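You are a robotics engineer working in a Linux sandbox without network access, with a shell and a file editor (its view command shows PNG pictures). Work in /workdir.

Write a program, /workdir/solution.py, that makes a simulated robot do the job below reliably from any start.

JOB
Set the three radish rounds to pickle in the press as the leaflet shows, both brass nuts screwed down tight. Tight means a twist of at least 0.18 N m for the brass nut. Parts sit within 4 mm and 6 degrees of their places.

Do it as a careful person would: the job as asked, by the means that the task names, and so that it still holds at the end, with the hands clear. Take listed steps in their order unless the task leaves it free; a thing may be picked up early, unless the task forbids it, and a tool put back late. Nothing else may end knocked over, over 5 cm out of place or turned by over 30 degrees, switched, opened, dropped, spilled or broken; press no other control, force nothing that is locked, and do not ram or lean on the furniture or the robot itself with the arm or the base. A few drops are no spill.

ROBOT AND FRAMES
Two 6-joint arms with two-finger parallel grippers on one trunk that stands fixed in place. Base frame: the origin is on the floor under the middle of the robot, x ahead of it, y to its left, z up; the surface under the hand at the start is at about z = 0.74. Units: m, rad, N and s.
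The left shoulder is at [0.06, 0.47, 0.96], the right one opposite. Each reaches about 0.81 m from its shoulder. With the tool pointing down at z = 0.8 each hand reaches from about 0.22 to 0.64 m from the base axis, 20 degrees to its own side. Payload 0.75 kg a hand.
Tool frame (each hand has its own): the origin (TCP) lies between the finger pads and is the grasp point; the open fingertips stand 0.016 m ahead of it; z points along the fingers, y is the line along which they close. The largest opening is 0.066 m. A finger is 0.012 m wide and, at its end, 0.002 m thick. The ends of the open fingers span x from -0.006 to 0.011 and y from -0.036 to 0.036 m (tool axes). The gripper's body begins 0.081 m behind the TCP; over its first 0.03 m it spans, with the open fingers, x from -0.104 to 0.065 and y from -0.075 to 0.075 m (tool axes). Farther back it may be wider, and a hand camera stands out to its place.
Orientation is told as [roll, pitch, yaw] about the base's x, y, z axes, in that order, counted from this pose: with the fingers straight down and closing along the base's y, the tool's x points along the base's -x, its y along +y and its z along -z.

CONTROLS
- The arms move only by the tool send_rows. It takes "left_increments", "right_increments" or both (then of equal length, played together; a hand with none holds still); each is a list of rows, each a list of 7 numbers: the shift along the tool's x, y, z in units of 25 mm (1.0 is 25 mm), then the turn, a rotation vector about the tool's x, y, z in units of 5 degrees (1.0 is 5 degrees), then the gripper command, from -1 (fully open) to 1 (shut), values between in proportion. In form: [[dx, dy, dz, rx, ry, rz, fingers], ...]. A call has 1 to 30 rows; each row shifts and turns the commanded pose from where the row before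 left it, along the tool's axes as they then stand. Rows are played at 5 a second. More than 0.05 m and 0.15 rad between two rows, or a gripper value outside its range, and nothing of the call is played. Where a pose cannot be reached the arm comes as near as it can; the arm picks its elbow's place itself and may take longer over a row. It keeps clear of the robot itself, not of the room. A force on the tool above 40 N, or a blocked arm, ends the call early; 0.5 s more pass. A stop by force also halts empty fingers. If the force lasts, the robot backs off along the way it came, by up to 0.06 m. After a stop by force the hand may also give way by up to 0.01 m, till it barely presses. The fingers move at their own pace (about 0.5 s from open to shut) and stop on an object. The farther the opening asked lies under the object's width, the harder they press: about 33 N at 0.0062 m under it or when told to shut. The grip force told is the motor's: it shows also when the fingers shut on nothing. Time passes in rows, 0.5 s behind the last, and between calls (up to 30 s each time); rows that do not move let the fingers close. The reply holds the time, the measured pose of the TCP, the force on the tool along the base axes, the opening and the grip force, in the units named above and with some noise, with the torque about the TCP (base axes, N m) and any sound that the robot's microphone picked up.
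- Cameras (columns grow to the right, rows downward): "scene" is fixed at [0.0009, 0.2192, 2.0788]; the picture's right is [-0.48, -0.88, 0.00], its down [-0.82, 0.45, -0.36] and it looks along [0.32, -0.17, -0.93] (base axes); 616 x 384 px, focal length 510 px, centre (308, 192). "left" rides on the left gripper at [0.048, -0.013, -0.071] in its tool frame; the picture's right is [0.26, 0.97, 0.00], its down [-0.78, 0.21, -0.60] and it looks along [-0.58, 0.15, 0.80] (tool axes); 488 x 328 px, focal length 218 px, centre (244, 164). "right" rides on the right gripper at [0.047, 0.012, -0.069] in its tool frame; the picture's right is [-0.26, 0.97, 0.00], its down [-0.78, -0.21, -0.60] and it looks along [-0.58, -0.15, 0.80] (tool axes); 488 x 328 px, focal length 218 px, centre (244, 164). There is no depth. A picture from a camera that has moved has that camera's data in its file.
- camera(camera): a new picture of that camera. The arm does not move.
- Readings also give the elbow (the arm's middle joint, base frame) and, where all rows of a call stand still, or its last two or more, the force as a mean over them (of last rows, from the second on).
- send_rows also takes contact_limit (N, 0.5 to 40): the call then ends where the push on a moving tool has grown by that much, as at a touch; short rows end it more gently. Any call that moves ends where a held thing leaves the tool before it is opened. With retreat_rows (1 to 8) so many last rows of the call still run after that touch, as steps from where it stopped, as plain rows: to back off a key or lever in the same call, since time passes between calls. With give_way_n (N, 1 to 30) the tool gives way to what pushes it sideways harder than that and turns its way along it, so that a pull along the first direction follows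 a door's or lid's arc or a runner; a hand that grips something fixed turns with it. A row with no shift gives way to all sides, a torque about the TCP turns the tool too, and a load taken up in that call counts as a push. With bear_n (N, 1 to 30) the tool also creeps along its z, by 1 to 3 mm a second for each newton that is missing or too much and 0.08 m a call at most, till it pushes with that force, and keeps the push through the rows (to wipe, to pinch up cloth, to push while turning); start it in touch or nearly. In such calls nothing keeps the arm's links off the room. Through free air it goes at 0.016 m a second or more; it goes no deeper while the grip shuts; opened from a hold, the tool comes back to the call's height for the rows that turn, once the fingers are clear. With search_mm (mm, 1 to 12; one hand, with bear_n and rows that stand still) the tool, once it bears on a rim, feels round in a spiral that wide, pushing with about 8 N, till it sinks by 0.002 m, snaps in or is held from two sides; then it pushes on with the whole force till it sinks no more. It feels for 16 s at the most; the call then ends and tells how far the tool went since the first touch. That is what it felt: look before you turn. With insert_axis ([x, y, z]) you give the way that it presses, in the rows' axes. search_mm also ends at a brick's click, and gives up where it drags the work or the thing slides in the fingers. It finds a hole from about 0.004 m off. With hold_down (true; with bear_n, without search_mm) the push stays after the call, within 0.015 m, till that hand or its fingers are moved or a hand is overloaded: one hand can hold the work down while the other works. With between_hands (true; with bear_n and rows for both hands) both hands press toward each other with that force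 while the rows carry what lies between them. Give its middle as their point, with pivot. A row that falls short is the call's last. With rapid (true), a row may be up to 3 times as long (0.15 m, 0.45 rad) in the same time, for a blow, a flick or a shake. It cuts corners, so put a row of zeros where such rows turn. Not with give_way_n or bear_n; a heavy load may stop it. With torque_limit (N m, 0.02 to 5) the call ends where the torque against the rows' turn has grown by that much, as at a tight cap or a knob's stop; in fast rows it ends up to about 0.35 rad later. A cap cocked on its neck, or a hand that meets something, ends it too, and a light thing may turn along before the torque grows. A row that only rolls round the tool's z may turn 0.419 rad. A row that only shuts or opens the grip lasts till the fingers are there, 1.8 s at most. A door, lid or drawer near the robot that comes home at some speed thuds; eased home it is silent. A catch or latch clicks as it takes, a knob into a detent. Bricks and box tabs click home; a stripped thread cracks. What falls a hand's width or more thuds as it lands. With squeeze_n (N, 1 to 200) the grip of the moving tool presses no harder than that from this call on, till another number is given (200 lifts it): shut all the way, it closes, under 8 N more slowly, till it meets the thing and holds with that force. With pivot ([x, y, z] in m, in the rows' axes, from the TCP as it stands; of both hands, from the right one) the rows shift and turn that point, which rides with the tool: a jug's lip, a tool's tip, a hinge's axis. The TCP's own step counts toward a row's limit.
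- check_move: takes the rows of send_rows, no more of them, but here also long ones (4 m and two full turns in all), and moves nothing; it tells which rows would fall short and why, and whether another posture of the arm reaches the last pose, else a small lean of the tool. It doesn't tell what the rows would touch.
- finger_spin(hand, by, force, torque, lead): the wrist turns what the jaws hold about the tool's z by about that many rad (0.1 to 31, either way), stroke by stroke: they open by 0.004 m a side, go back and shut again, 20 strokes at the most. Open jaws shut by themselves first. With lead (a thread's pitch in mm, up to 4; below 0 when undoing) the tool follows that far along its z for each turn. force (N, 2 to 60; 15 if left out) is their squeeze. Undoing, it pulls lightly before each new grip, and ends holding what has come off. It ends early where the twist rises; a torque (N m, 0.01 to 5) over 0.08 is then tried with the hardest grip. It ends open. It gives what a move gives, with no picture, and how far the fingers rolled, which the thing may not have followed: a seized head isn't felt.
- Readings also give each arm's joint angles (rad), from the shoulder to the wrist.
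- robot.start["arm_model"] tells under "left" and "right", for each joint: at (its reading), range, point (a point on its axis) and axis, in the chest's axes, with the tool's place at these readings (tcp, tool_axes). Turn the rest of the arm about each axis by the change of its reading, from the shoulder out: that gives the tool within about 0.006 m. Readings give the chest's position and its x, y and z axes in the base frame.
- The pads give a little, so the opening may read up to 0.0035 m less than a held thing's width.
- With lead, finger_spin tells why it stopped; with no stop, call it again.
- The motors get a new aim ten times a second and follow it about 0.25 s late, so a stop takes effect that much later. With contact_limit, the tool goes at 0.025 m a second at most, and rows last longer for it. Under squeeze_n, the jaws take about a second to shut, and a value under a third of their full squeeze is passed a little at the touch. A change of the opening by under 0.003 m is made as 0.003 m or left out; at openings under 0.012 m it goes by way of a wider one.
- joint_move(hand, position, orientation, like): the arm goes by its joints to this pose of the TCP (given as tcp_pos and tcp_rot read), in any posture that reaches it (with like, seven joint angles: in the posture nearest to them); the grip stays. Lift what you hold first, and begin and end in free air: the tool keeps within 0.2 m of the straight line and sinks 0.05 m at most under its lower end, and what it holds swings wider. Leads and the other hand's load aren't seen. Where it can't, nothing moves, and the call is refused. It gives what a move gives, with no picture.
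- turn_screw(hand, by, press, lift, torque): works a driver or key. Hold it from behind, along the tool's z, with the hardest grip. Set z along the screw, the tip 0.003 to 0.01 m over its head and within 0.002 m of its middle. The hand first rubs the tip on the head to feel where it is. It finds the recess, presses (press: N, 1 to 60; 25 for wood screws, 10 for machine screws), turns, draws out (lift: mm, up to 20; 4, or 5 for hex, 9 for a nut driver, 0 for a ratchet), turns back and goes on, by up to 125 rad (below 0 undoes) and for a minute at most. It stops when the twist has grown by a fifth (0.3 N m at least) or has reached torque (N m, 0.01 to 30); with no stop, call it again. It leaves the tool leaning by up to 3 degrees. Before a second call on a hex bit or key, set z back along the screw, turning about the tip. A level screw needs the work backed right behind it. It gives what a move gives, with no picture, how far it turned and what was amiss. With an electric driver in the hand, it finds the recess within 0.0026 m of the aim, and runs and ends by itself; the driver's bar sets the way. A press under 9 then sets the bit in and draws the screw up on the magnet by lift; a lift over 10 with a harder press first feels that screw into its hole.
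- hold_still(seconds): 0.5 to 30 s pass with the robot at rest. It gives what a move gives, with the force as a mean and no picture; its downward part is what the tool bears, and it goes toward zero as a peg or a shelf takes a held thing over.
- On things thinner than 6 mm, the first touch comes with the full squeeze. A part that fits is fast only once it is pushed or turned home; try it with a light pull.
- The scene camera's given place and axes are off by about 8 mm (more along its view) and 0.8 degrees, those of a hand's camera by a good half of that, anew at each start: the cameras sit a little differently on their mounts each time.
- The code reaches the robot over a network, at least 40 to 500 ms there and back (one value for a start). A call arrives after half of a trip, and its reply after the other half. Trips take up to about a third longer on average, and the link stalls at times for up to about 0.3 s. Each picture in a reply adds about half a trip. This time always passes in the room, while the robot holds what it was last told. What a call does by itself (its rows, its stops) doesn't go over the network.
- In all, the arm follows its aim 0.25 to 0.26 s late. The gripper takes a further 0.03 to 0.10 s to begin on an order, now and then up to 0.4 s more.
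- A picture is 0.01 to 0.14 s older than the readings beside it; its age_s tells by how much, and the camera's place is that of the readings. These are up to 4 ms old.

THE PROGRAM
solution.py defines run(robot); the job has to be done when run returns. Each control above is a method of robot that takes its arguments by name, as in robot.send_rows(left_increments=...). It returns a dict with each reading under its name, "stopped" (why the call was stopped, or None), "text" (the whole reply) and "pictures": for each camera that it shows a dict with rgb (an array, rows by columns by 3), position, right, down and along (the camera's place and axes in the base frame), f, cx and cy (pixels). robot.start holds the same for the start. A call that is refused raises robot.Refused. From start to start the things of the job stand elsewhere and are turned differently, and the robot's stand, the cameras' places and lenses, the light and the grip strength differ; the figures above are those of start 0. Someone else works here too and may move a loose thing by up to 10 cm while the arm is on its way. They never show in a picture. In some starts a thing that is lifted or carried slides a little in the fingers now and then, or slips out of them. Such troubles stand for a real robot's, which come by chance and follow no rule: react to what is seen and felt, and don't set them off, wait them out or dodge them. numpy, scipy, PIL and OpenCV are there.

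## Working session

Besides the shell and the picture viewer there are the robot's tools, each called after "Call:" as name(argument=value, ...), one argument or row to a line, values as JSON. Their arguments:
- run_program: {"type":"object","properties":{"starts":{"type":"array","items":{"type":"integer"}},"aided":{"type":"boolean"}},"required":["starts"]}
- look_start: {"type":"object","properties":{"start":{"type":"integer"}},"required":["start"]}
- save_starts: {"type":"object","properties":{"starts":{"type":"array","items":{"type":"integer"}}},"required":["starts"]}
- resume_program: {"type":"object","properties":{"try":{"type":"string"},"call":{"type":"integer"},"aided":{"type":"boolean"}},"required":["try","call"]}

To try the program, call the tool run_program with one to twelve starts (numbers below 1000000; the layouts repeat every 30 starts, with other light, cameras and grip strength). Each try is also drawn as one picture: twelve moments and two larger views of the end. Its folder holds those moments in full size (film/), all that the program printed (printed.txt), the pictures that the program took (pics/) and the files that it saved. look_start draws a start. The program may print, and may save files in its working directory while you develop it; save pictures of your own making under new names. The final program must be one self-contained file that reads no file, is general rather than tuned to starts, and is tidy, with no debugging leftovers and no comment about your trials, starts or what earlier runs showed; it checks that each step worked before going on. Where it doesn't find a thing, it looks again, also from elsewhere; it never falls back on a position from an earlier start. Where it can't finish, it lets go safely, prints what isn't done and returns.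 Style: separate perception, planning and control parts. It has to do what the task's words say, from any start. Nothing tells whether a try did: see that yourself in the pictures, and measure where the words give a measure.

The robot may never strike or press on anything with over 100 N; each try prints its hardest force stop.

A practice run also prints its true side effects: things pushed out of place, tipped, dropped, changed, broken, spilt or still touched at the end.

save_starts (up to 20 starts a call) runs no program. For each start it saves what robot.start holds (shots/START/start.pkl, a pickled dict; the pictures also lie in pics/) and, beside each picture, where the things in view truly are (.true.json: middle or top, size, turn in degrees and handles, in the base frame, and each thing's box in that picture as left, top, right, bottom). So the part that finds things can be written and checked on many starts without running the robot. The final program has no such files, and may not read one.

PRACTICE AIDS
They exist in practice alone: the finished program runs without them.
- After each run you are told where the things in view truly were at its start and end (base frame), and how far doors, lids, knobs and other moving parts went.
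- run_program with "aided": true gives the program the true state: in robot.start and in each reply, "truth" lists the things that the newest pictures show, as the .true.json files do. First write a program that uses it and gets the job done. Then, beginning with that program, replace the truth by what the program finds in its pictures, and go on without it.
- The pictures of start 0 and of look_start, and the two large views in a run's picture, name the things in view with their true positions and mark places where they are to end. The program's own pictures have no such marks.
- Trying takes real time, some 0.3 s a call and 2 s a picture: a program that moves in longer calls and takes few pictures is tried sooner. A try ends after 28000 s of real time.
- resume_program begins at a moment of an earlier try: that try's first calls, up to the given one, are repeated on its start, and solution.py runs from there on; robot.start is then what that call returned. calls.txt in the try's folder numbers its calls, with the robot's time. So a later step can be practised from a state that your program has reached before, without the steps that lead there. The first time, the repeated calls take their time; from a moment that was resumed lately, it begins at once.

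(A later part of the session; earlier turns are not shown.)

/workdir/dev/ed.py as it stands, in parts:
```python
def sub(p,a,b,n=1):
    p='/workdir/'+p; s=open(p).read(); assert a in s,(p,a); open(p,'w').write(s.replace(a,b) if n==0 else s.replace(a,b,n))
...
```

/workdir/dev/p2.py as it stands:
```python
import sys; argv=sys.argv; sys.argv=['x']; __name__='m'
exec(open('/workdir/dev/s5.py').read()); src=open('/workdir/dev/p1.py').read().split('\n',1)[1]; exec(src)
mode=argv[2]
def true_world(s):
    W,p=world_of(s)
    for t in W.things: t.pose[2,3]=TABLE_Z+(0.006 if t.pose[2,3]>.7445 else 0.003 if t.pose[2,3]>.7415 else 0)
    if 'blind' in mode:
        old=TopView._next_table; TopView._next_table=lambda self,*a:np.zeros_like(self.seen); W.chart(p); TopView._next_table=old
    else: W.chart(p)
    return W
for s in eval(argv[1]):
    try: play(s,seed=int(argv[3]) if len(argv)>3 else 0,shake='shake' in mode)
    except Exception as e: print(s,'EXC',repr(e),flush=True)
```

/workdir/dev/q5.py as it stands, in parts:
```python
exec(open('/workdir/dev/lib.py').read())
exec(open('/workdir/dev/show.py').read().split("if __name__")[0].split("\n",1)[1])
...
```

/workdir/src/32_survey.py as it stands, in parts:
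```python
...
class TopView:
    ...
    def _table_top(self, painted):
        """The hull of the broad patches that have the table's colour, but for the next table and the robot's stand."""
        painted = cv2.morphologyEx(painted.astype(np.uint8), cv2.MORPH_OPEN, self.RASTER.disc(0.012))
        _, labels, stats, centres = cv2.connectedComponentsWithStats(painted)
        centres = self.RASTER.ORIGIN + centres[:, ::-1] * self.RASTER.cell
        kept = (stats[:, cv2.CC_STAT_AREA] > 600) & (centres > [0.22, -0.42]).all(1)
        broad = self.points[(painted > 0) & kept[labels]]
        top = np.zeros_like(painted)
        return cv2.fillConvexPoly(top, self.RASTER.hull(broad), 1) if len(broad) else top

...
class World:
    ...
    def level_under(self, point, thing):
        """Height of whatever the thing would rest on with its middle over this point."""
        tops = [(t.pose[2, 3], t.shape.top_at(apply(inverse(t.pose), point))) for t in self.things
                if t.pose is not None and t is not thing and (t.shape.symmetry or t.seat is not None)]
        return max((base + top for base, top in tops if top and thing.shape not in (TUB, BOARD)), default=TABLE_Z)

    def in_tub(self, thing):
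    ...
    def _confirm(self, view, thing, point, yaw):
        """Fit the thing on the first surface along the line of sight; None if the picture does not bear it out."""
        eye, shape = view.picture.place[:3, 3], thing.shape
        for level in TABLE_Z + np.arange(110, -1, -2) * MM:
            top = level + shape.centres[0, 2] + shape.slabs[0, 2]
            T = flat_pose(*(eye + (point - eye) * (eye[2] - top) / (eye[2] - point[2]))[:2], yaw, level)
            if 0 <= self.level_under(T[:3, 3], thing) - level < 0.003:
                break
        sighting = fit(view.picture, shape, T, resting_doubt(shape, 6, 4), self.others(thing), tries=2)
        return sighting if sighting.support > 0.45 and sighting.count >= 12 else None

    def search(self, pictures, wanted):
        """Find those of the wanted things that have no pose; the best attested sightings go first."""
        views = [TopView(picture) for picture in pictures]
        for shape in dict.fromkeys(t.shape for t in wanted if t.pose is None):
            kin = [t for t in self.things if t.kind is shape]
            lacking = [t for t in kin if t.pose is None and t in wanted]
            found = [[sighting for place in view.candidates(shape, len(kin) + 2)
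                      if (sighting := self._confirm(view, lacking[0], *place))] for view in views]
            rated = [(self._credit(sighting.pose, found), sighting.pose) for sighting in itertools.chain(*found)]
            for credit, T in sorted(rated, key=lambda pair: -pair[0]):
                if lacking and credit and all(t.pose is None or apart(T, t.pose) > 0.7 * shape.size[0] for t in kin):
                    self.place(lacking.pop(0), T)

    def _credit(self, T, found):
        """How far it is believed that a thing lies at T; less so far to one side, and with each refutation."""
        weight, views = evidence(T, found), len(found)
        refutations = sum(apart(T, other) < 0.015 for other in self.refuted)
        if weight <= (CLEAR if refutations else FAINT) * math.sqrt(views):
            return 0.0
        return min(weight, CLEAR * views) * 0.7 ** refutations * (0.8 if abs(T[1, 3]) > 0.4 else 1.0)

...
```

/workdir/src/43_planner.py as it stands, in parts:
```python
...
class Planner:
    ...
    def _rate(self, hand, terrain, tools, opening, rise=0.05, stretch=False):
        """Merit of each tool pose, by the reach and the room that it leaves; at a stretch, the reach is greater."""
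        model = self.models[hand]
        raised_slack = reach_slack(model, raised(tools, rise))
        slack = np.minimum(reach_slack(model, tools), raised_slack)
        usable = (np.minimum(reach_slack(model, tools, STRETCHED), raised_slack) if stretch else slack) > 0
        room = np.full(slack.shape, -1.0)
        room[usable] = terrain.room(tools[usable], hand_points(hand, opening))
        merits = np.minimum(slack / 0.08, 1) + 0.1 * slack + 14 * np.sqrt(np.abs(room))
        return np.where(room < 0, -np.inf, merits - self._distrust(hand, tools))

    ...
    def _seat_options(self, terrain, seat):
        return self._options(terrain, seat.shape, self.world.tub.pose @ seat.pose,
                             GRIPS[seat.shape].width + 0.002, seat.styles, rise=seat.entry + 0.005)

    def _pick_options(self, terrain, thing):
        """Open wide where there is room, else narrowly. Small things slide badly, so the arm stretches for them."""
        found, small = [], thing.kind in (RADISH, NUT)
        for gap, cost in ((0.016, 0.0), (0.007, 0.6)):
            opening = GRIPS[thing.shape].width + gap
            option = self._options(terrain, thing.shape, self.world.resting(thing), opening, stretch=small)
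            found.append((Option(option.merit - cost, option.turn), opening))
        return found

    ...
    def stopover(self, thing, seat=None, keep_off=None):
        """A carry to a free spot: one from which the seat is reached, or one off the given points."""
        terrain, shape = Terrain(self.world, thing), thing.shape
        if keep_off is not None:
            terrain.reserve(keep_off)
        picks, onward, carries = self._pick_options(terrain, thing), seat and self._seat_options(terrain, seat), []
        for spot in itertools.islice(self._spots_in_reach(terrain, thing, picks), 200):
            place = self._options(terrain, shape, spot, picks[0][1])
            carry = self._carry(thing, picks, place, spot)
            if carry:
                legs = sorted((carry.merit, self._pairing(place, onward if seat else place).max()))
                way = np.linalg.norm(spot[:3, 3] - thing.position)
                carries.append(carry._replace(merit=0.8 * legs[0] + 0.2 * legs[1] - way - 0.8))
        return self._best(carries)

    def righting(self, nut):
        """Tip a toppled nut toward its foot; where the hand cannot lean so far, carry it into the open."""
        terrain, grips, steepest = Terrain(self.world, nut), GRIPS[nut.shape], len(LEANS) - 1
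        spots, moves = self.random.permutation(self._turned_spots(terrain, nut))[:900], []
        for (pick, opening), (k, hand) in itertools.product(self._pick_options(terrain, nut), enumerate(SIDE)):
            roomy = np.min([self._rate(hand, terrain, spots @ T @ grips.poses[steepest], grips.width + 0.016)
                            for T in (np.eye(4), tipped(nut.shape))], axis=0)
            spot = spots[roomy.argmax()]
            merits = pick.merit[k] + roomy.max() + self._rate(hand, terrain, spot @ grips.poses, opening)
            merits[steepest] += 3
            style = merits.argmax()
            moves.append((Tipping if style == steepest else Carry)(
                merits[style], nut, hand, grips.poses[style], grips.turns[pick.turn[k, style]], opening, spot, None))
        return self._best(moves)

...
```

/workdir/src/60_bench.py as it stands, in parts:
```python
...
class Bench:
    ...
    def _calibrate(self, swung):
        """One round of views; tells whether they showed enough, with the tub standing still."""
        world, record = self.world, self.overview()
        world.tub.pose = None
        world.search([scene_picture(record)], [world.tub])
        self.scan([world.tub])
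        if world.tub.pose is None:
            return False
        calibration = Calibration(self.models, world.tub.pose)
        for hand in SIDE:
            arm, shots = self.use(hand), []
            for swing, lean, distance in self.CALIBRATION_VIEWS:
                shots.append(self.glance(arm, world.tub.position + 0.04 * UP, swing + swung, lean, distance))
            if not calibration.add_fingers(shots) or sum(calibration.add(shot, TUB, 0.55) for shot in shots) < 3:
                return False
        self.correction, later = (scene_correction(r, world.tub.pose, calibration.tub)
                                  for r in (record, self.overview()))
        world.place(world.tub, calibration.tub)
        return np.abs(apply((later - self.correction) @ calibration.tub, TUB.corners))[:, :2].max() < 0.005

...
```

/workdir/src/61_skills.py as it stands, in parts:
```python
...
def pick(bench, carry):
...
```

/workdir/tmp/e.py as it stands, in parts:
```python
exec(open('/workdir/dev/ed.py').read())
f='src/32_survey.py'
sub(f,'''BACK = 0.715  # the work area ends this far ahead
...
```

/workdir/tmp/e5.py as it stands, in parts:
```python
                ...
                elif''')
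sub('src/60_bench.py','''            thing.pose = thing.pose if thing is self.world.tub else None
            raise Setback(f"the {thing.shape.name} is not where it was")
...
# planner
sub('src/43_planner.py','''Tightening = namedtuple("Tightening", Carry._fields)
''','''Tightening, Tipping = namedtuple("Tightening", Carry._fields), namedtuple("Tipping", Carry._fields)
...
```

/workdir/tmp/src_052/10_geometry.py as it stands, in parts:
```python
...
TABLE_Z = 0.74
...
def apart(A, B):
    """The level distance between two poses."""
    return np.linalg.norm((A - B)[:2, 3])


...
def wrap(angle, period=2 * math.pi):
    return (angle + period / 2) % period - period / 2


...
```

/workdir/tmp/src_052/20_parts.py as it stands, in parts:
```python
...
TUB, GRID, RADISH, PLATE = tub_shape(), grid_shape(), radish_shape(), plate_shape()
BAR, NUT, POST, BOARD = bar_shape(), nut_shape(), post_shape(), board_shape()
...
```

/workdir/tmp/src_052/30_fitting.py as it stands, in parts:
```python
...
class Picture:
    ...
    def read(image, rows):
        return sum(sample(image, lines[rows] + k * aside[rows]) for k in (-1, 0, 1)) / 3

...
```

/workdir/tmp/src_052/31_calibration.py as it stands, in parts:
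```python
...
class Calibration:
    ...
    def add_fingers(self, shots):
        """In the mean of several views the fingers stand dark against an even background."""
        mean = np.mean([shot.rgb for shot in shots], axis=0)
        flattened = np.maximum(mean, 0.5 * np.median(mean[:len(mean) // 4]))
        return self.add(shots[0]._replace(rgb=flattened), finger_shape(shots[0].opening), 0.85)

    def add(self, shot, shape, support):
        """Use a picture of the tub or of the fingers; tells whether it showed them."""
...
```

```bash
cd /workdir; cp -r src tmp/src_057; grep -n "def wrap" -B3 -A5 src/*.py; grep -ln "wrap(" dev/*.py; python - <<'E'
exec(open('/workdir/dev/ed.py').read())
sub('src/32_survey.py','''"""The hull of the broad patches that have the table's colour, but for the next table and the robot's stand."""''','''"""The hull of the broad patches in the table's colour, but for the next table and the stand."""''')
sub('src/32_survey.py','''        return max((base + top for base, top in tops if top and thing.shape not in (TUB, BOARD)), default=TABLE_Z)''','''        return max((base + top for base, top in tops if top and thing.shape not in (TUB, BOARD)),
                   default=TABLE_Z)''')
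sub('src/32_survey.py','''"""Fit the thing on the first surface along the line of sight; None if the picture does not bear it out."""''','''"""Fit the thing on the first surface along the line of sight; None if it does not show there."""''')
sub('src/32_survey.py','''            rated = [(self._credit(sighting.pose, found), sighting.pose) for sighting in itertools.chain(*found)]
''','''            rated = [(self._credit(s.pose, found), s.pose) for s in itertools.chain(*found)]
''')
sub('src/32_survey.py','''                if lacking and credit and all(t.pose is None or apart(T, t.pose) > 0.7 * shape.size[0] for t in kin):
''','''                taken = any(t.pose is not None and apart(T, t.pose) <= 0.7 * shape.size[0] for t in kin)
                if lacking and credit and not taken:
''')
sub('src/43_planner.py','''"""Merit of each tool pose, by the reach and the room that it leaves; at a stretch, the reach is greater."""''','''"""Merit of each tool pose, by the reach and the room that it leaves; a stretch adds reach."""''')
sub('src/43_planner.py','''"""Open wide where there is room, else narrowly. Small things slide badly, so the arm stretches for them."""''','''"""Open wide where there is room, else narrowly. For small things the arm may stretch."""''')
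sub('src/43_planner.py','''        picks, onward, carries = self._pick_options(terrain, thing), seat and self._seat_options(terrain, seat), []
''','''        picks, carries = self._pick_options(terrain, thing), []
        onward = seat and self._seat_options(terrain, seat)
''')
sub('src/43_planner.py','''            moves.append((Tipping if style == steepest else Carry)(
                merits[style], nut, hand, grips.poses[style], grips.turns[pick.turn[k, style]], opening, spot, None))
''','''            kind, turn = Tipping if style == steepest else Carry, grips.turns[pick.turn[k, style]]
            moves.append(kind(merits[style], nut, hand, grips.poses[style], turn, opening, spot, None))
''')
sub('src/60_bench.py','''            if not calibration.add_fingers(shots) or sum(calibration.add(shot, TUB, 0.55) for shot in shots) < 3:
''','''            if not calibration.add_fingers(shots) or sum(calibration.add(s, TUB, 0.55) for s in shots) < 3:
''')
E
cat src/10_geometry.py src/21_robot.py src/40_poses.py src/31_calibration.py
```

```text
src/10_geometry.py-95-    return math.acos(min(1.0, max(-1.0, T[2, 2])))
src/10_geometry.py-96-
src/10_geometry.py-97-
src/10_geometry.py:98:def wrap(angle, period=2 * math.pi):
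src/10_geometry.py-99-    return (angle + period / 2) % period - period / 2
src/10_geometry.py-100-
src/10_geometry.py-101-
src/10_geometry.py-102-def unit(vectors):
src/10_geometry.py-103-    vectors = np.asarray(vectors, float)
dev/rec.py
dev/refit.py
dev/s1.py
dev/s3.py
dev/s5.py
# ======================================================================================
# Geometry: poses are 4 x 4 matrices, lengths are in metres
# ======================================================================================

MM = 0.001
UP = np.array([0.0, 0.0, 1.0])
TABLE_Z = 0.74


def matrices(rows):
    """One matrix or a stack of them, from entries that are numbers or arrays."""
    return np.moveaxis(np.array(rows), (0, 1), (-2, -1))


def rot_y(a):
    c, s = np.cos(a), np.sin(a)
    return matrices([[c, 0 * c, s], [0 * c, 0 * c + 1, 0 * c], [-s, 0 * c, c]])


def rot_z(a):
    c, s = np.cos(a), np.sin(a)
    return matrices([[c, -s, 0 * c], [s, c, 0 * c], [0 * c, 0 * c, 0 * c + 1]])


def rot_exp(vector):
    return cv2.Rodrigues(np.array(vector, float))[0]


def rot_log(matrix):
    return Rotation.from_matrix(matrix).as_rotvec()


def pose(position=(0, 0, 0), rotation=np.eye(3)):
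    T = np.zeros((*np.shape(position)[:-1], 4, 4))
    T[..., :3, :3], T[..., :3, 3], T[..., 3, 3] = rotation, position, 1.0
    return T


def flat_pose(x, y, yaw, z=TABLE_Z):
    return pose((x, y, z), rot_z(yaw))


def turn_pose(yaw):
    return pose(rotation=rot_z(yaw))


def inverse(T):
    return pose(-T[:3, :3].T @ T[:3, 3], T[:3, :3].T)


def apply(T, points):
    return np.asarray(points) @ T[:3, :3].T + T[:3, 3]


def apply_all(poses, points):
    return points @ poses[..., :3, :3].swapaxes(-1, -2) + poses[..., None, :3, 3]


def shifted(T, offset):
    """One pose or a stack of poses, moved by one offset or a stack of offsets."""
    change = np.zeros((*np.shape(offset)[:-1], 4, 4))
    change[..., :3, 3] = offset
    return T + change


def raised(T, height):
    return shifted(T, height * UP)


def nudged(T, step):
    """T after a shift and a rotation vector, both along its own axes."""
    return T @ pose(step[:3], rot_exp(step[3:6]))


def difference(A, B):
    """The step for which nudged(A, step) is B."""
    D = inverse(A) @ B
    return np.r_[D[:3, 3], rot_log(D[:3, :3])]


def apart(A, B):
    """The level distance between two poses."""
    return np.linalg.norm((A - B)[:2, 3])


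def blend(A, B, share):
    return nudged(A, share * difference(A, B))


def yaw_of(T):
    return math.atan2(T[1, 0], T[0, 0])


def tilt_of(T):
    return math.acos(min(1.0, max(-1.0, T[2, 2])))


def wrap(angle, period=2 * math.pi):
    return (angle + period / 2) % period - period / 2


def unit(vectors):
    vectors = np.asarray(vectors, float)
    return vectors / np.maximum(np.linalg.norm(vectors, axis=-1, keepdims=True), 1e-12)


def heading(angle):
    return np.array([math.cos(angle), math.sin(angle), 0.0])


def spread(shift_mm, turn_deg):
    """Covariance of a pose, along its own axes, from its standard deviations."""
    return np.diag(np.r_[np.ones(3) * shift_mm * MM, np.radians(np.ones(3) * turn_deg)] ** 2)


# ======================================================================================
# Models: the arms, the grippers and their cameras
# ======================================================================================

SIDE = {"left": -1.0, "right": 1.0}
SHOULDER = {hand: np.array([0.06, -0.47 * side, 0.96]) for hand, side in SIDE.items()}
UPPER_ARM, ELBOW_SET, FOREARM, HAND_LENGTH = 0.3, 0.06, 0.3, 0.2
POINTING_DOWN = np.diag([-1.0, 1.0, -1.0])
FULL_OPENING = 0.066
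FINGERTIP = 0.016


def camera_mount(position_mm, right, along):
    right, along = unit(right), unit(along)
    down = unit(np.cross(along, right))
    return pose(np.array(position_mm) * MM, np.c_[np.cross(down, along), down, along])


CAMERA_MOUNT = {
    "left": camera_mount((48.0, -12.8, -71.6), (0.256, 0.967, 0), (-0.577, 0.153, 0.803)),
    "right": camera_mount((48.0, 12.8, -71.6), (-0.256, 0.967, 0), (-0.577, -0.153, 0.803)),
}

# Two convex hulls that cover a finger; y counts outward from its pad.
FINGER_HULLS = [
    np.array([[8, 1.5, 19.4], [-3.2, 1.5, 19.4], [26, 1.5, -55], [26, 23, -55],
              [-16, 1.5, -55], [-16, 23, -55]]) * MM,
    np.array([[-3, 4, -15], [-2, 22, -26], [25, 2, -46], [27, 25, -46], [29, 2, -51],
              [29, 21, -70], [-29, 8, -53], [-30, 26, -66]]) * MM,
]
# The robot keeps the hand, taken as these balls (middle and radius), off its own stand.
HAND_BALLS = np.array([[0, 31, -9, 30], [0, -31, -9, 30], [0, 34, -65, 48], [0, -34, -65, 48],
                       [-84, 0, -123, 43], [55, 0, -87, 19]]) * MM
STAND_FRONT, STAND_TOP = 0.177, 0.833


def forward(hand, q):
    """Pose of the tool at the six joint angles, or at a stack of them."""
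    s, q = SIDE[hand], np.moveaxis(q, -1, 0)
    R = rot_z(s * q[0]) @ rot_y(q[1])
    position = SHOULDER[hand] + R @ [ELBOW_SET, 0.0, UPPER_ARM]
    R = R @ rot_y(q[2])
    position = position + FOREARM * R[..., 2]
    R = R @ rot_z(s * q[3]) @ rot_y(q[4]) @ rot_z(s * q[5])
    return pose(position + HAND_LENGTH * R[..., 2], R)


def wrist_of(T):
    return T[..., :3, 3] - HAND_LENGTH * T[..., :3, 2]


def joints_for(hand, T):
    """Joint angles for one pose or a stack of poses; beyond reach the arm is straight."""
    x, y, z = np.moveaxis(wrist_of(T) - SHOULDER[hand], -1, 0)
    upper, offset = math.hypot(UPPER_ARM, ELBOW_SET), math.atan2(ELBOW_SET, UPPER_ARM)
    cosine = (x * x + y * y + z * z - upper ** 2 - FOREARM ** 2) / (2 * upper * FOREARM)
    bend = np.arccos(np.clip(cosine, -1, 1))
    q1 = np.arctan2(y, x)
    q2 = (np.arctan2(np.hypot(x, y), z) - offset
          - np.arctan2(FOREARM * np.sin(bend), upper + FOREARM * np.cos(bend)))
    q3 = bend + offset
    c1, s1, c2, s2 = np.cos(q1), np.sin(q1), np.cos(q2 + q3), np.sin(q2 + q3)
    M = matrices([[c1 * c2, s1 * c2, -s2], [-s1, c1, 0 * c1], [c1 * s2, s1 * s2, c2]]) @ T[..., :3, :3]
    q4 = np.arctan2(M[..., 1, 2], M[..., 0, 2])
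    q5 = np.arccos(np.clip(M[..., 2, 2], -1, 1))
    q6 = np.arctan2(M[..., 2, 1], -M[..., 2, 0])
    s = SIDE[hand]
    return np.stack([s * q1, q2, q3, s * q4, q5, s * q6], axis=-1)


def read_pose(reply, hand):
    turn = Rotation.from_euler("xyz", reply[hand + "_tcp_rot"]).as_matrix()
    return pose(reply[hand + "_tcp_pos"], turn @ POINTING_DOWN)


def finger_shape(opening):
    """Three edges of each finger that stand against the background, in the tool frame."""
    shape = Shape("fingers", 0)
    run = np.linspace(3, 32, 14)[:, None]
    for side in (-1, 1):
        pad = side * (opening / MM / 2 + 1.57)
        front, back = np.array([7.83, pad - side * 0.75, 19.4]), np.array([-3.18, pad, 19.4])
        for points, way, outward in (
                (front + run * [0.243, side * 0.299, -1], (0.243, side * 0.299, -1), (1, side, 0.3)),
                (back + run * [-0.172, 0, -1], (-0.172, 0, -1), (-1, -side, 0.3)),
                (back + np.linspace(2, 9, 6)[:, None] * [1, 0, 0], (1, 0, 0), (0, -side, 1))):
            shape.line(points, unit(way), -UP, unit(outward), "dark", MARK)
    return shape.finish()


# ======================================================================================
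# Planning: poses that a hand can reach
# ======================================================================================

def bearing(hand, point):
    """Direction of a point as seen from the shoulder."""
    return math.atan2(*(point[:2] - SHOULDER[hand][:2])[::-1])


def tool_turn(facing, lean=0.0, toward=None):
    """The camera looks along facing; the fingers lean from the vertical toward a direction."""
    toward = facing if toward is None else toward
    return rot_exp(lean * heading(toward - math.pi / 2)) @ rot_z(facing) @ POINTING_DOWN


def stand_gap(model, joints):
    """How far the hand keeps from the robot's stand at these true joint angles."""
    middles = apply_all(forward(model.hand, joints - model.offsets), HAND_BALLS[:, :3])
    return (np.maximum(middles[..., 0] - STAND_FRONT, middles[..., 2] - STAND_TOP) - HAND_BALLS[:, 3]).min(-1)


def reach_slack(model, T, lowest_shoulder=1.16):
    """How far the arm is from its limits at one pose or a stack of poses (rad)."""
    joints = joints_for(model.hand, T)
    q1, q2, q3, q4, q5, q6 = np.moveaxis(joints - model.offsets, -1, 0)
    return np.min([lowest_shoulder - q2, (q3 - 0.56) / 2, 2.6 - q3, 2.0 - np.abs(q1), 1.9 - np.abs(q4),
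                   (q5 - 0.15) / 2, 2.12 - q5, 2.85 - np.abs(q6), 4 * stand_gap(model, joints)], axis=0)


def within_reach(model, T):
    """T, drawn back toward the shoulder as far as the elbow needs."""
    while (joints_for(model.hand, T) - model.offsets)[2] < 0.62:
        T = shifted(T, -0.003 * heading(bearing(model.hand, wrist_of(T))))
    return T


def park_pose(hand):
    position = np.array([0.27, -0.60 * SIDE[hand], 1.05])
    return pose(position, tool_turn(0.0))


def view_pose(hand, point, swing, lean, distance):
    """A tool pose whose camera sees the point beside the fingertips."""
    outward = bearing(hand, point)
    R = tool_turn(outward + SIDE[hand] * swing, lean, outward)
    sight = unit([-0.3, -0.1 * SIDE[hand], 1.0])
    return pose(point - R @ (CAMERA_MOUNT[hand][:3, 3] + distance * sight), R)


def easing(length):
    """Shares of a way that is so many rows long, with the last rows slowing down."""
    left = np.r_[np.arange(math.ceil(length - 0.6) - 1, -1, -1) + 0.6, 0.15]
    return np.r_[1 - left[left < length] / max(length, 1e-6), 1.0]


def straight_path(hand, start, goal, pace):
    step = difference(start, goal)
    length = max(np.linalg.norm(step[:3]) / pace, np.linalg.norm(step[3:]) / (4 * pace))
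    return [joints_for(hand, blend(start, goal, share)) for share in easing(length)]


def joint_path(start, goal, pace):
    length = max(np.linalg.norm((goal - start)[:3]) * 0.5 / pace,
                 np.linalg.norm((goal - start)[3:]) / (3.5 * pace))
    return [start + share * (goal - start) for share in easing(length)]


# ======================================================================================
# Perception: where the hands and their cameras truly are
# ======================================================================================

Shot = namedtuple("Shot", "hand rgb lens joints opening")


def told_lens(record):
    return np.array([record["f"], record["cx"] - 0.5, record["cy"] - 0.5])


def told_place(record):
    u, _, v = np.linalg.svd(np.c_[record["right"], record["down"], record["along"]])
    return pose(record["position"], u @ v)


class ArmModel:
    """One arm's errors: six joint offsets, six of the camera's mount, three of its lens."""

    DOUBT = np.r_[[0.05] * 6, [0.004] * 3, [0.008] * 3, 0.012, 1.0, 1.0]
    WOBBLE = spread(0.7, 0.25)  # what the model leaves unexplained, at the camera

    def __init__(self, hand):
        self.hand, self.errors = hand, np.zeros(15)

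    @property
    def offsets(self):
        return self.errors[:6]

    @property
    def mount(self):
        return nudged(CAMERA_MOUNT[self.hand], self.errors[6:12])

    def tool(self, joints):
        return forward(self.hand, joints + self.offsets)

    def lens(self, shot):
        return shot.lens * [1 + self.errors[12], 1, 1] + np.r_[0, self.errors[13:]]

    def picture(self, shot):
        tool = self.tool(shot.joints)
        picture = Picture(shot.rgb, tool @ self.mount, self.lens(shot))
        hulls = [(hull + [0, shot.opening / 2, 0]) * [1, side, 1]
                 for hull in FINGER_HULLS for side in (-1, 1)]
        picture.block(tool, hulls, 4)
        return picture


def carried(covariance, origin, target):
    """A pose covariance along the axes of origin, as it shows at target."""
    T = inverse(target) @ origin
    R = T[:3, :3]
    adjoint = np.block([[R, np.cross(T[:3, 3], R.T).T], [np.zeros((3, 3)), R]])
    return adjoint @ covariance @ adjoint.T


class Calibration:
    """Finds both arms' errors and the tub's place from pictures of the tub and the fingers."""

    TUB_DOUBT = np.array([0.02, 0.02, 0.0007, 0.001, 0.001, 0.05])

    def __init__(self, models, tub):
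        self.models, self.first_guess = models, flat_pose(*tub[:2, 3], yaw_of(tub))
        self.views = []
        self.state = np.zeros(36)
        self.doubt = np.r_[ArmModel.DOUBT, ArmModel.DOUBT, self.TUB_DOUBT]
        self.covariance = np.diag(self.doubt ** 2)

    def _adopt(self, state):
        self.models["left"].errors, self.models["right"].errors = state[:15], state[15:30]
        self.tub = nudged(self.first_guess, state[30:])

    def _seen_from(self, shot, shape):
        """Pose of the tub or the fingers along the camera's axes."""
        model = self.models[shot.hand]
        if shape is not TUB:
            return inverse(model.mount)
        return inverse(model.tool(shot.joints) @ model.mount) @ self.tub

    def _slope(self, function):
        self._adopt(self.state)
        value, columns = function(), []
        for step in np.eye(len(self.state)) * 1e-6:
            self._adopt(self.state + step)
            columns.append((function() - value) / 1e-6)
        self._adopt(self.state)
        return value, np.array(columns).T

    def add_fingers(self, shots):
        """In the mean of several views the fingers stand dark against an even background."""
        mean = np.mean([shot.rgb for shot in shots], axis=0)
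        flattened = np.maximum(mean, 0.5 * np.median(mean[:len(mean) // 4]))
        return self.add(shots[0]._replace(rgb=flattened), finger_shape(shots[0].opening), 0.85)

    def add(self, shot, shape, support):
        """Use a picture of the tub or of the fingers; tells whether it showed them."""
        self._adopt(self.state)
        model, expected = self.models[shot.hand], self._seen_from(shot, shape)
        _, J = self._slope(lambda: difference(expected, self._seen_from(shot, shape)))
        doubt = J @ self.covariance @ J.T + carried(4 * ArmModel.WOBBLE, np.eye(4), expected)
        picture = model.picture(shot) if shape is TUB else Picture(shot.rgb, None, model.lens(shot))
        picture.place = np.eye(4)
        sighting = fit(picture, shape, expected, doubt, tries=8)
        if sighting.support < support or sighting.count < 55:
            return False
        self.views.append((shot, shape, picture, sighting.matches))
        self._solve()
        return True

    def _misfit(self, shot, shape, picture, matches):
        picture.lens = self.models[shot.hand].lens(shot)
        return misfit(picture, shape, self._seen_from(shot, shape), matches)

    def _solve(self):
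        for _ in range(4):
            normal, pull = np.diag(self.doubt ** -2), self.state / self.doubt ** 2
            for view in self.views:
                shot, shape, picture, matches = view
                gaps, J = self._slope(lambda view=view: self._misfit(*view))
                T = self._seen_from(shot, shape)
                K = edge_jacobian(picture, T, shape.point[matches.index], matches.normal)
                wobble = carried(ArmModel.WOBBLE, np.eye(4), T) if shape is TUB else spread(0.6, 0.3)
                rest = gaps - K @ np.linalg.solve(K.T @ K + 0.1 * np.linalg.inv(wobble), K.T @ gaps)
                noise = np.diag(0.3 + 3 * rest ** 2) + K @ wobble @ K.T
                weighted = np.linalg.solve(noise, J)
                normal, pull = normal + J.T @ weighted, pull + weighted.T @ gaps
            self.covariance = np.linalg.inv(normal)
            self.state = self.state - self.covariance @ pull
        self._adopt(self.state)
```

```bash
cd /workdir; python - <<'E'
exec(open('/workdir/dev/ed.py').read())
sub('src/10_geometry.py','''def wrap(angle, period=2 * math.pi):
    return (angle + period / 2) % period - period / 2


''','')
w='\ndef wrap(angle, period=2 * math.pi): return (angle + period / 2) % period - period / 2\n'
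for f in ('dev/rec.py','dev/lib.py'): open(f,'a').write(w)
E
dev/build.sh; awk 'length>112' solution.py | wc -l; python -c "
import runpy; g=runpy.run_path('solution.py'); print(g['run'])"; timeout 500 python dev/p2.py "[32,41]" real 2>&1 | tail -5; cp solution.py tmp/final_058.py
```

```text
2618 solution.py
0
<function run at 0x7f67120a96c0>
[0, 1, 2, 3, 4, 5, 6, 7, 8, 9, 10, 11, 12, 13, 14, 15, 16, 17, 18, 19, 20, 21, 22, 23, 24, 25, 26, 29, 30, 32, 33, 36, 38, 41, 44, 47, 49, 53, 57, 58, 60, 61, 65, 66, 69]
32 dragL-8[-37   6] dragR8[-25  -1] griL20(4.3) radR20(3.7) radR-8(4.1) radL-8(4.1) nut>R40(3.5) slide-plaL33[-5 13] plaL25(5.0) barR0(4.3) nutR0(4.6) nutL0(4.5) 9s
41 slide-cutL0[-2  0] dragL8[-32   0] dragR-8[-28  -1] griL-25(4.8) radR20(3.7) radR-8(4.1) rad>L0(3.5) radL-8(4.1) nut>R35(3.5) slide-plaR40[ -5 -11] plaR-25(4.9) barR0(4.2) nutR0(4.6) nutL0(4.5) 13s
```

Call:
run_program(
  starts=[100,101,102,103,104,105,106,107,108,109],
)

```text
start 100: the program ran to its end; ended at 1278 s after 668 calls; force stops 0; side effects: none; picture: runs/058_start100/film.png
truly, at the start (base frame, m): radish round middle [0.346, 0.09, 0.754], turned -86.0 degrees; radish round middle [0.318, -0.011, 0.754], turned 176.0 degrees; radish round middle [0.391, -0.199, 0.751], turned -50.0 degrees; press tub middle [0.497, -0.08, 0.799], turned -90.0 degrees; drain grid middle [0.589, 0.128, 0.751], turned 175.0 degrees; pressing plate middle [0.623, -0.1, 0.76], turned -90.0 degrees; cross bar middle [0.445, -0.286, 0.748], turned -3.0 degrees; brass nut middle [0.514, -0.354, 0.749], turned 52.0 degrees; brass nut middle [0.613, -0.333, 0.749], turned -97.0 degrees; small cutting board middle [0.365, -0.027, 0.743], turned -103.0 degrees; noodle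 chute middle [0.497, 0.298, 0.764], turned 180.0 degrees; thumb nut middle [0.437, -0.58, 0.75], turned -90.0 degrees; noodle chute middle [0.497, 0.368, 0.764], turned 180.0 degrees
truly, at the end (base frame, m): press tub middle [0.467, -0.012, 0.799], turned -89.0 degrees; pressing plate middle [0.468, -0.013, 0.809], turned -89.0 degrees; cross bar middle [0.468, -0.012, 0.838], turned 91.0 degrees; brass nut middle [0.469, -0.12, 0.855], turned -156.0 degrees; brass nut middle [0.466, 0.096, 0.855], turned 42.0 degrees; short post middle [0.367, 0.512, 0.771], turned -90.0 degrees; short post middle [0.412, 0.512, 0.771], turned -90.0 degrees; medium post middle [0.457, 0.512, 0.791], turned -90.0 degrees; thumb nut middle [0.437, -0.58, 0.75], turned -90.0 degrees; thumb nut middle [0.437, -0.66, 0.75], turned -90.0 degrees; medium post middle [0.502, 0.512, 0.791], turned -90.0 degrees; tall post middle [0.547, 0.512, 0.811], turned -90.0 degrees; post rack middle [0.502, 0.512, 0.751], turned -90.0 degrees; noodle chute middle [0.497, 0.438, 0.764], turned 180.0 degrees; tall post middle [0.592, 0.512, 0.811], turned -90.0 degrees; fan guard middle [0.607, -0.595, 0.774], turned -90.0 degrees
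The press is loaded and both nuts are tight.

start 101: the program ran to its end; ended at 1111 s after 631 calls; force stops 0; side effects: none; picture: runs/058_start101/film.png
truly, at the start (base frame, m): radish round middle [0.298, 0.001, 0.751], turned -2.0 degrees; radish round middle [0.349, 0.075, 0.755], turned -117.0 degrees; radish round middle [0.41, -0.258, 0.751], turned 70.0 degrees; press tub middle [0.505, 0.003, 0.799], turned -91.0 degrees; drain grid middle [0.431, 0.252, 0.751], turned 173.0 degrees; pressing plate middle [0.635, -0.029, 0.76], turned -92.0 degrees; cross bar middle [0.604, -0.293, 0.748], turned 55.0 degrees; brass nut middle [0.404, -0.165, 0.749], turned -68.0 degrees; brass nut middle [0.643, -0.15, 0.749], turned 0.0 degrees; small cutting board middle [0.386, -0.022, 0.743], turned -93.0 degrees; noodle chute middle [0.497, 0.348, 0.764], turned -180.0 degrees; noodle chute middle [0.497, 0.418, 0.764], turned -180.0 degrees; thumb nut middle [0.437, -0.53, 0.75], turned -90.0 degrees
truly, at the end (base frame, m): press tub middle [0.474, 0.002, 0.799], turned -90.0 degrees; drain grid middle [0.476, 0.002, 0.774], turned 90.0 degrees; pressing plate middle [0.475, 0.003, 0.809], turned -90.0 degrees; cross bar middle [0.475, 0.003, 0.838], turned 90.0 degrees; brass nut middle [0.474, -0.106, 0.855], turned 109.0 degrees; brass nut middle [0.474, 0.11, 0.855], turned -3.0 degrees; short post middle [0.367, 0.562, 0.771], turned -90.0 degrees; short post middle [0.412, 0.562, 0.771], turned -90.0 degrees; medium post middle [0.457, 0.562, 0.791], turned -90.0 degrees; thumb nut middle [0.437, -0.61, 0.75], turned -90.0 degrees; thumb nut middle [0.437, -0.53, 0.75], turned -90.0 degrees; medium post middle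 [0.502, 0.562, 0.791], turned -90.0 degrees; tall post middle [0.547, 0.562, 0.811], turned -90.0 degrees; post rack middle [0.502, 0.562, 0.751], turned -90.0 degrees; noodle chute middle [0.497, 0.488, 0.764], turned -180.0 degrees; tall post middle [0.592, 0.562, 0.811], turned -90.0 degrees
Starting the step afresh: the radish round is not where it was.
The press is loaded and both nuts are tight.

start 102: the program ran to its end; ended at 1196 s after 703 calls; force stops 0; side effects: none; picture: runs/058_start102/film.png
truly, at the start (base frame, m): radish round middle [0.522, 0.151, 0.751], turned -80.0 degrees; radish round middle [0.373, 0.0, 0.757], turned -82.0 degrees; radish round middle [0.607, -0.286, 0.751], turned 162.0 degrees; press tub middle [0.497, -0.03, 0.799], turned -90.0 degrees; drain grid middle [0.418, 0.218, 0.751], turned -90.0 degrees; pressing plate middle [0.621, -0.06, 0.76], turned 95.0 degrees; cross bar middle [0.504, -0.211, 0.748], turned 1.0 degrees; brass nut middle [0.287, -0.292, 0.749], turned 20.0 degrees; brass nut middle [0.315, -0.21, 0.749], turned 97.0 degrees; small cutting board middle [0.373, 0.0, 0.743], turned -82.0 degrees; noodle chute middle [0.497, 0.348, 0.764], turned 180.0 degrees; thumb nut middle [0.437, -0.53, 0.75], turned -90.0 degrees; noodle chute middle [0.497, 0.418, 0.764], turned 180.0 degrees
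truly, at the end (base frame, m): press tub middle [0.467, -0.017, 0.799], turned -91.0 degrees; drain grid middle [0.468, -0.018, 0.774], turned 89.0 degrees; pressing plate middle [0.469, -0.018, 0.809], turned 89.0 degrees; cross bar middle [0.468, -0.017, 0.838], turned 89.0 degrees; brass nut middle [0.466, -0.125, 0.855], turned -85.0 degrees; brass nut middle [0.469, 0.091, 0.855], turned 10.0 degrees; short post middle [0.367, 0.562, 0.771], turned -90.0 degrees; short post middle [0.412, 0.562, 0.771], turned -90.0 degrees; medium post middle [0.457, 0.562, 0.791], turned -90.0 degrees; thumb nut middle [0.437, -0.61, 0.75], turned -90.0 degrees; thumb nut middle [0.437, -0.53, 0.75], turned -90.0 degrees; medium post middle [0.502, 0.562, 0.791], turned -90.0 degrees; tall post middle [0.547, 0.562, 0.811], turned -90.0 degrees; post rack middle [0.502, 0.562, 0.751], turned -90.0 degrees; noodle chute middle [0.497, 0.488, 0.764], turned 180.0 degrees; tall post middle [0.592, 0.562, 0.811], turned -90.0 degrees
Starting the step afresh: the grid is not where it was.
The press is loaded and both nuts are tight.

start 103: the program ran to its end; ended at 1094 s after 635 calls; force stops 0; side effects: none; picture: runs/058_start103/film.png
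truly, at the start (base frame, m): radish round middle [0.295, -0.032, 0.751], turned -88.0 degrees; radish round middle [0.309, 0.051, 0.751], turned 63.0 degrees; radish round middle [0.399, -0.046, 0.757], turned -84.0 degrees; press tub middle [0.508, -0.031, 0.799], turned -93.0 degrees; drain grid middle [0.356, 0.19, 0.751], turned 78.0 degrees; pressing plate middle [0.64, -0.038, 0.76], turned -86.0 degrees; cross bar middle [0.497, -0.27, 0.748], turned -8.0 degrees; brass nut middle [0.37, -0.185, 0.749], turned 150.0 degrees; brass nut middle [0.616, -0.196, 0.749], turned 25.0 degrees; small cutting board middle [0.372, -0.03, 0.743], turned -90.0 degrees; noodle chute middle [0.497, 0.348, 0.764], turned 180.0 degrees; noodle chute middle [0.497, 0.418, 0.764], turned 180.0 degrees
truly, at the end (base frame, m): press tub middle [0.474, -0.019, 0.799], turned -91.0 degrees; drain grid middle [0.475, -0.019, 0.774], turned -91.0 degrees; pressing plate middle [0.474, -0.021, 0.809], turned -91.0 degrees; cross bar middle [0.473, -0.019, 0.838], turned 89.0 degrees; brass nut middle [0.475, 0.089, 0.855], turned -143.0 degrees; brass nut middle [0.472, -0.127, 0.855], turned 60.0 degrees; short post middle [0.367, 0.562, 0.771], turned -90.0 degrees; short post middle [0.412, 0.562, 0.771], turned -90.0 degrees; medium post middle [0.457, 0.562, 0.791], turned -90.0 degrees; thumb nut middle [0.437, -0.61, 0.75], turned -90.0 degrees; medium post middle [0.502, 0.562, 0.791], turned -90.0 degrees; thumb nut middle [0.437, -0.53, 0.75], turned -90.0 degrees; tall post middle [0.547, 0.562, 0.811], turned -90.0 degrees; post rack middle [0.502, 0.562, 0.751], turned -90.0 degrees; noodle chute middle [0.497, 0.488, 0.764], turned 180.0 degrees; tall post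 middle [0.592, 0.562, 0.811], turned -90.0 degrees
The press is loaded and both nuts are tight.

start 104: the program ran to its end; ended at 1218 s after 665 calls; force stops 0; side effects: none; picture: runs/058_start104/film.png
truly, at the start (base frame, m): radish round middle [0.444, 0.262, 0.751], turned 36.0 degrees; radish round middle [0.313, 0.128, 0.755], turned 56.0 degrees; radish round middle [0.31, -0.114, 0.751], turned 148.0 degrees; press tub middle [0.51, 0.052, 0.799], turned -89.0 degrees; drain grid middle [0.338, 0.29, 0.751], turned 75.0 degrees; pressing plate middle [0.627, 0.069, 0.76], turned -92.0 degrees; cross bar middle [0.487, -0.147, 0.748], turned 1.0 degrees; brass nut middle [0.649, -0.073, 0.749], turned -82.0 degrees; brass nut middle [0.571, -0.217, 0.749], turned 26.0 degrees; small cutting board middle [0.364, 0.065, 0.743], turned -85.0 degrees; noodle chute middle [0.497, 0.448, 0.764], turned -180.0 degrees
truly, at the end (base frame, m): press tub middle [0.462, 0.002, 0.799], turned -94.0 degrees; pressing plate middle [0.461, 0.003, 0.809], turned -94.0 degrees; cross bar middle [0.462, 0.002, 0.838], turned 87.0 degrees; brass nut middle [0.47, 0.11, 0.855], turned 151.0 degrees; brass nut middle [0.455, -0.106, 0.855], turned 11.0 degrees; short post middle [0.367, 0.662, 0.771], turned -90.0 degrees; short post middle [0.412, 0.662, 0.771], turned -90.0 degrees; medium post middle [0.457, 0.662, 0.791], turned -90.0 degrees; thumb nut middle [0.437, -0.51, 0.75], turned -90.0 degrees; noodle chute middle [0.497, 0.588, 0.764], turned -180.0 degrees; thumb nut middle [0.437, -0.43, 0.75], turned -90.0 degrees; noodle chute middle [0.497, 0.518, 0.764], turned -180.0 degrees; post rack middle [0.502, 0.662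, 0.751], turned -90.0 degrees; noodle chute middle [0.497, 0.448, 0.764], turned -180.0 degrees
Starting the step afresh: the left arm stopped short (stopped in row 5 (left hand): the held thing left the tool; the commanded pose is now the measured one).
Starting the step afresh: the right arm stopped short (stopped in row 4 (right hand): the held thing left the tool; the commanded pose is now the measured one).
Starting the step afresh: the nut does not lie as was thought.
The press is loaded and both nuts are tight.

start 105: the program ran to its end; ended at 1071 s after 643 calls; force stops 0; side effects: none; picture: runs/058_start105/film.png
truly, at the start (base frame, m): radish round middle [0.342, 0.139, 0.755], turned -78.0 degrees; radish round middle [0.445, 0.34, 0.751], turned 68.0 degrees; radish round middle [0.327, -0.089, 0.751], turned -53.0 degrees; press tub middle [0.498, 0.041, 0.799], turned 89.0 degrees; drain grid middle [0.586, 0.314, 0.751], turned -16.0 degrees; pressing plate middle [0.64, 0.105, 0.76], turned 85.0 degrees; cross bar middle [0.504, -0.133, 0.748], turned 2.0 degrees; brass nut middle [0.444, -0.2, 0.749], turned -175.0 degrees; brass nut middle [0.395, -0.22, 0.749], turned -18.0 degrees; small cutting board middle [0.37, 0.062, 0.743], turned -101.0 degrees; thumb nut middle [0.437, -0.43, 0.75], turned -90.0 degrees; noodle chute middle [0.497, 0.448, 0.764], turned -180.0 degrees
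truly, at the end (base frame, m): press tub middle [0.481, 0.011, 0.799], turned 88.0 degrees; drain grid middle [0.482, 0.013, 0.774], turned -92.0 degrees; pressing plate middle [0.483, 0.009, 0.809], turned 87.0 degrees; cross bar middle [0.482, 0.012, 0.838], turned 88.0 degrees; brass nut middle [0.486, 0.119, 0.855], turned -44.0 degrees; brass nut middle [0.477, -0.097, 0.855], turned 128.0 degrees; thumb nut middle [0.437, -0.43, 0.75], turned -90.0 degrees; noodle chute middle [0.497, 0.518, 0.764], turned -180.0 degrees; noodle chute middle [0.497, 0.448, 0.764], turned -180.0 degrees
Starting the step afresh: the bar is not where it was.
Starting the step afresh: the right arm stopped short (stopped in row 5 (right hand): the held thing left the tool; the commanded pose is now the measured one).
Starting the step afresh: the right arm stopped short (stopped in row 5 (right hand): the held thing left the tool; the commanded pose is now the measured one).
The press is loaded and both nuts are tight.

start 106: the program ran to its end; ended at 1067 s after 553 calls; force stops 0; side effects: none; picture: runs/058_start106/film.png
truly, at the start (base frame, m): radish round middle [0.315, -0.075, 0.751], turned 90.0 degrees; radish round middle [0.372, 0.252, 0.751], turned 112.0 degrees; radish round middle [0.313, 0.041, 0.756], turned 65.0 degrees; press tub middle [0.502, 0.027, 0.799], turned -98.0 degrees; drain grid middle [0.522, 0.31, 0.751], turned 113.0 degrees; pressing plate middle [0.635, 0.015, 0.76], turned -90.0 degrees; cross bar middle [0.517, -0.158, 0.748], turned -178.0 degrees; brass nut middle [0.565, -0.241, 0.749], turned 109.0 degrees; brass nut middle [0.342, -0.147, 0.749], turned 52.0 degrees; small cutting board middle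 [0.348, 0.054, 0.743], turned -73.0 degrees; thumb nut middle [0.437, -0.43, 0.75], turned -90.0 degrees
truly, at the end (base frame, m): press tub middle [0.472, 0.008, 0.799], turned -87.0 degrees; pressing plate middle [0.472, 0.011, 0.809], turned -87.0 degrees; cross bar middle [0.472, 0.009, 0.838], turned -87.0 degrees; brass nut middle [0.477, -0.1, 0.855], turned 101.0 degrees; brass nut middle [0.466, 0.116, 0.855], turned 106.0 degrees; short post middle [0.367, 0.662, 0.771], turned -90.0 degrees; short post middle [0.412, 0.662, 0.771], turned -90.0 degrees; medium post middle [0.457, 0.662, 0.791], turned -90.0 degrees; thumb nut middle [0.437, -0.51, 0.75], turned -90.0 degrees; medium post middle [0.502, 0.662, 0.791], turned -90.0 degrees; thumb nut middle [0.437, -0.43, 0.75], turned -90.0 degrees; noodle chute middle [0.497, 0.588, 0.764], turned 180.0 degrees; tall post middle [0.547, 0.662, 0.811], turned -90.0 degrees; noodle chute middle [0.497, 0.518, 0.764], turned 180.0 degrees; post rack middle [0.502, 0.662, 0.751], turned -90.0 degrees; noodle chute middle [0.497, 0.448, 0.764], turned 180.0 degrees
The press is loaded and both nuts are tight.

start 107: the program ran to its end; ended at 1221 s after 762 calls; force stops 0; side effects: none; picture: runs/058_start107/film.png
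truly, at the start (base frame, m): radish round middle [0.341, -0.007, 0.755], turned 126.0 degrees; radish round middle [0.354, 0.187, 0.751], turned -79.0 degrees; radish round middle [0.387, -0.135, 0.757], turned 146.0 degrees; press tub middle [0.511, -0.055, 0.799], turned -92.0 degrees; drain grid middle [0.479, 0.19, 0.751], turned 115.0 degrees; pressing plate middle [0.625, -0.03, 0.76], turned -90.0 degrees; cross bar middle [0.497, -0.22, 0.748], turned 0.0 degrees; brass nut middle [0.605, -0.3, 0.749], turned 44.0 degrees; brass nut middle [0.512, -0.265, 0.749], turned -4.0 degrees; small cutting board middle [0.38, -0.035, 0.743], turned -102.0 degrees; noodle chute middle [0.497, 0.348, 0.764], turned -180.0 degrees; noodle chute middle [0.497, 0.418, 0.764], turned -180.0 degrees
truly, at the end (base frame, m): press tub middle [0.498, -0.007, 0.799], turned -87.0 degrees; drain grid middle [0.5, -0.007, 0.774], turned -87.0 degrees; pressing plate middle [0.5, -0.007, 0.809], turned -87.0 degrees; cross bar middle [0.499, -0.006, 0.838], turned 93.0 degrees; brass nut middle [0.504, -0.114, 0.855], turned 46.0 degrees; brass nut middle [0.492, 0.101, 0.855], turned 136.0 degrees; medium post middle [0.457, 0.562, 0.791], turned -90.0 degrees; thumb nut middle [0.437, -0.61, 0.75], turned -90.0 degrees; thumb nut middle [0.437, -0.53, 0.75], turned -90.0 degrees; medium post middle [0.502, 0.562, 0.791], turned -90.0 degrees; tall post middle [0.547, 0.562, 0.811], turned -90.0 degrees; post rack middle [0.502, 0.562, 0.751], turned -90.0 degrees; noodle chute middle [0.497, 0.488, 0.764], turned -180.0 degrees; tall post middle [0.592, 0.562, 0.811], turned -90.0 degrees; noodle chute middle [0.497, 0.418, 0.764], turned -180.0 degrees; riser pipe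 middle [0.637, 0.562, 0.833], turned -90.0 degrees
Starting the step afresh: the right arm stopped short (stopped in row 7 (right hand): the held thing left the tool; the commanded pose is now the measured one).
Starting the step afresh: the left arm stopped short (stopped in row 6 (left hand): the held thing left the tool; the commanded pose is now the measured one).
The press is loaded and both nuts are tight.

start 108: the program ran to its end; ended at 978 s after 569 calls; force stops 0; side effects: none; picture: runs/058_start108/film.png
truly, at the start (base frame, m): radish round middle [0.366, -0.158, 0.757], turned 107.0 degrees; radish round middle [0.37, -0.299, 0.751], turned -133.0 degrees; radish round middle [0.307, -0.077, 0.755], turned 95.0 degrees; press tub middle [0.489, -0.049, 0.799], turned -87.0 degrees; drain grid middle [0.395, 0.24, 0.751], turned -27.0 degrees; pressing plate middle [0.656, -0.057, 0.76], turned -97.0 degrees; cross bar middle [0.554, -0.218, 0.748], turned -176.0 degrees; brass nut middle [0.458, -0.317, 0.749], turned -118.0 degrees; brass nut middle [0.664, -0.279, 0.749], turned 76.0 degrees; small cutting board middle [0.354, -0.069, 0.743], turned -85.0 degrees; noodle chute middle [0.497, 0.348, 0.764], turned -180.0 degrees; thumb nut middle [0.437, -0.53, 0.75], turned -90.0 degrees; noodle chute middle [0.497, 0.418, 0.764], turned -180.0 degrees
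truly, at the end (base frame, m): press tub middle [0.474, -0.01, 0.799], turned -92.0 degrees; pressing plate middle [0.475, -0.009, 0.809], turned -92.0 degrees; cross bar middle [0.475, -0.009, 0.838], turned -91.0 degrees; brass nut middle [0.471, -0.118, 0.855], turned 76.0 degrees; brass nut middle [0.477, 0.098, 0.855], turned -33.0 degrees; short post middle [0.367, 0.562, 0.771], turned -90.0 degrees; short post middle [0.412, 0.562, 0.771], turned -90.0 degrees; medium post middle [0.457, 0.562, 0.791], turned -90.0 degrees; thumb nut middle [0.437, -0.61, 0.75], turned -90.0 degrees; thumb nut middle [0.437, -0.53, 0.75], turned -90.0 degrees; medium post middle [0.502, 0.562, 0.791], turned -90.0 degrees; tall post middle [0.547, 0.562, 0.811], turned -90.0 degrees; post rack middle [0.502, 0.562, 0.751], turned -90.0 degrees; noodle chute middle [0.497, 0.488, 0.764], turned -180.0 degrees; tall post middle [0.592, 0.562, 0.811], turned -90.0 degrees; noodle chute middle [0.497, 0.418, 0.764], turned -180.0 degrees
The press is loaded and both nuts are tight.

start 109: the program ran to its end; ended at 1220 s after 661 calls; force stops 0; side effects: none; picture: runs/058_start109/film.png
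truly, at the start (base frame, m): radish round middle [0.414, 0.375, 0.751], turned -175.0 degrees; radish round middle [0.43, -0.032, 0.757], turned 136.0 degrees; radish round middle [0.358, -0.056, 0.751], turned 156.0 degrees; press tub middle [0.554, 0.092, 0.799], turned -92.0 degrees; drain grid middle [0.517, 0.275, 0.751], turned 0.0 degrees; pressing plate middle [0.686, 0.071, 0.76], turned -88.0 degrees; cross bar middle [0.523, -0.201, 0.748], turned -97.0 degrees; brass nut middle [0.608, -0.087, 0.749], turned 154.0 degrees; brass nut middle [0.388, -0.161, 0.749], turned -161.0 degrees; thumb nut middle [0.487, -0.51, 0.75], turned -90.0 degrees; small cutting board middle [0.41, -0.003, 0.743], turned -81.0 degrees; thumb nut middle [0.487, -0.43, 0.75], turned -90.0 degrees; fan guard middle [0.657, -0.445, 0.774], turned -90.0 degrees
truly, at the end (base frame, m): press tub middle [0.491, 0.003, 0.799], turned -92.0 degrees; drain grid middle [0.493, 0.003, 0.774], turned 88.0 degrees; pressing plate middle [0.492, 0.003, 0.809], turned -92.0 degrees; cross bar middle [0.492, 0.004, 0.838], turned 88.0 degrees; brass nut middle [0.494, 0.111, 0.855], turned -146.0 degrees; brass nut middle [0.487, -0.105, 0.855], turned -60.0 degrees; short post middle [0.417, 0.662, 0.771], turned -90.0 degrees; short post middle [0.462, 0.662, 0.771], turned -90.0 degrees; medium post middle [0.507, 0.662, 0.791], turned -90.0 degrees; thumb nut middle [0.487, -0.51, 0.75], turned -90.0 degrees; medium post middle [0.552, 0.662, 0.791], turned -90.0 degrees; noodle chute middle [0.547, 0.588, 0.764], turned 180.0 degrees; thumb nut middle [0.487, -0.43, 0.75], turned -90.0 degrees; noodle chute middle [0.547, 0.518, 0.764], turned 180.0 degrees; tall post middle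 [0.597, 0.662, 0.811], turned -90.0 degrees; post rack middle [0.552, 0.662, 0.751], turned -90.0 degrees
The press is loaded and both nuts are tight.
```

```bash
cd /workdir; ls runs/058_start104 runs/058_start104/film; ls runs/058_start104/pics | head -8; ls runs/058_start104/pics | wc -l; head -c 600 runs/058_start104/calls.txt
```

```text
runs/058_start104:
calls.txt
film
film.png
pics
printed.txt
solution.py

runs/058_start104/film:
00_0s.png
01_32s.png
02_81s.png
03_124s.png
04_208s.png
05_307s.png
06_477s.png
07_652s.png
08_745s.png
09_870s.png
10_1082s.png
11_1218s.png
000_left.json
000_left.png
000_right.json
000_right.png
000_scene.json
000_scene.png
004_scene.json
004_scene.png
230
1 2.4 s joint_move
2 5.1 s joint_move
3 5.2 s camera
4 12.3 s send_rows
5 12.4 s camera
6 19.1 s send_rows
7 20.4 s send_rows
8 20.6 s camera
9 25.5 s send_rows
10 25.7 s camera
11 31.6 s send_rows
12 31.8 s camera
13 35.0 s joint_move
14 41.5 s send_rows
15 41.6 s camera
16 48.3 s send_rows
17 48.5 s camera
18 53.8 s send_rows
19 54.0 s camera
20 59.9 s send_rows
21 60.0 s camera
22 64.1 s joint_move
23 64.2 s camera
24 64.6 s camera
25 75.2 s send_rows
26 75.3 s camera
27 77.1 s send_rows
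28 77.3 s camera
29 78.5 s send_rows
30 79.7 s send_rows
31 80.9 s send_rows
32 82.2 s send_rows
33 83.4
```

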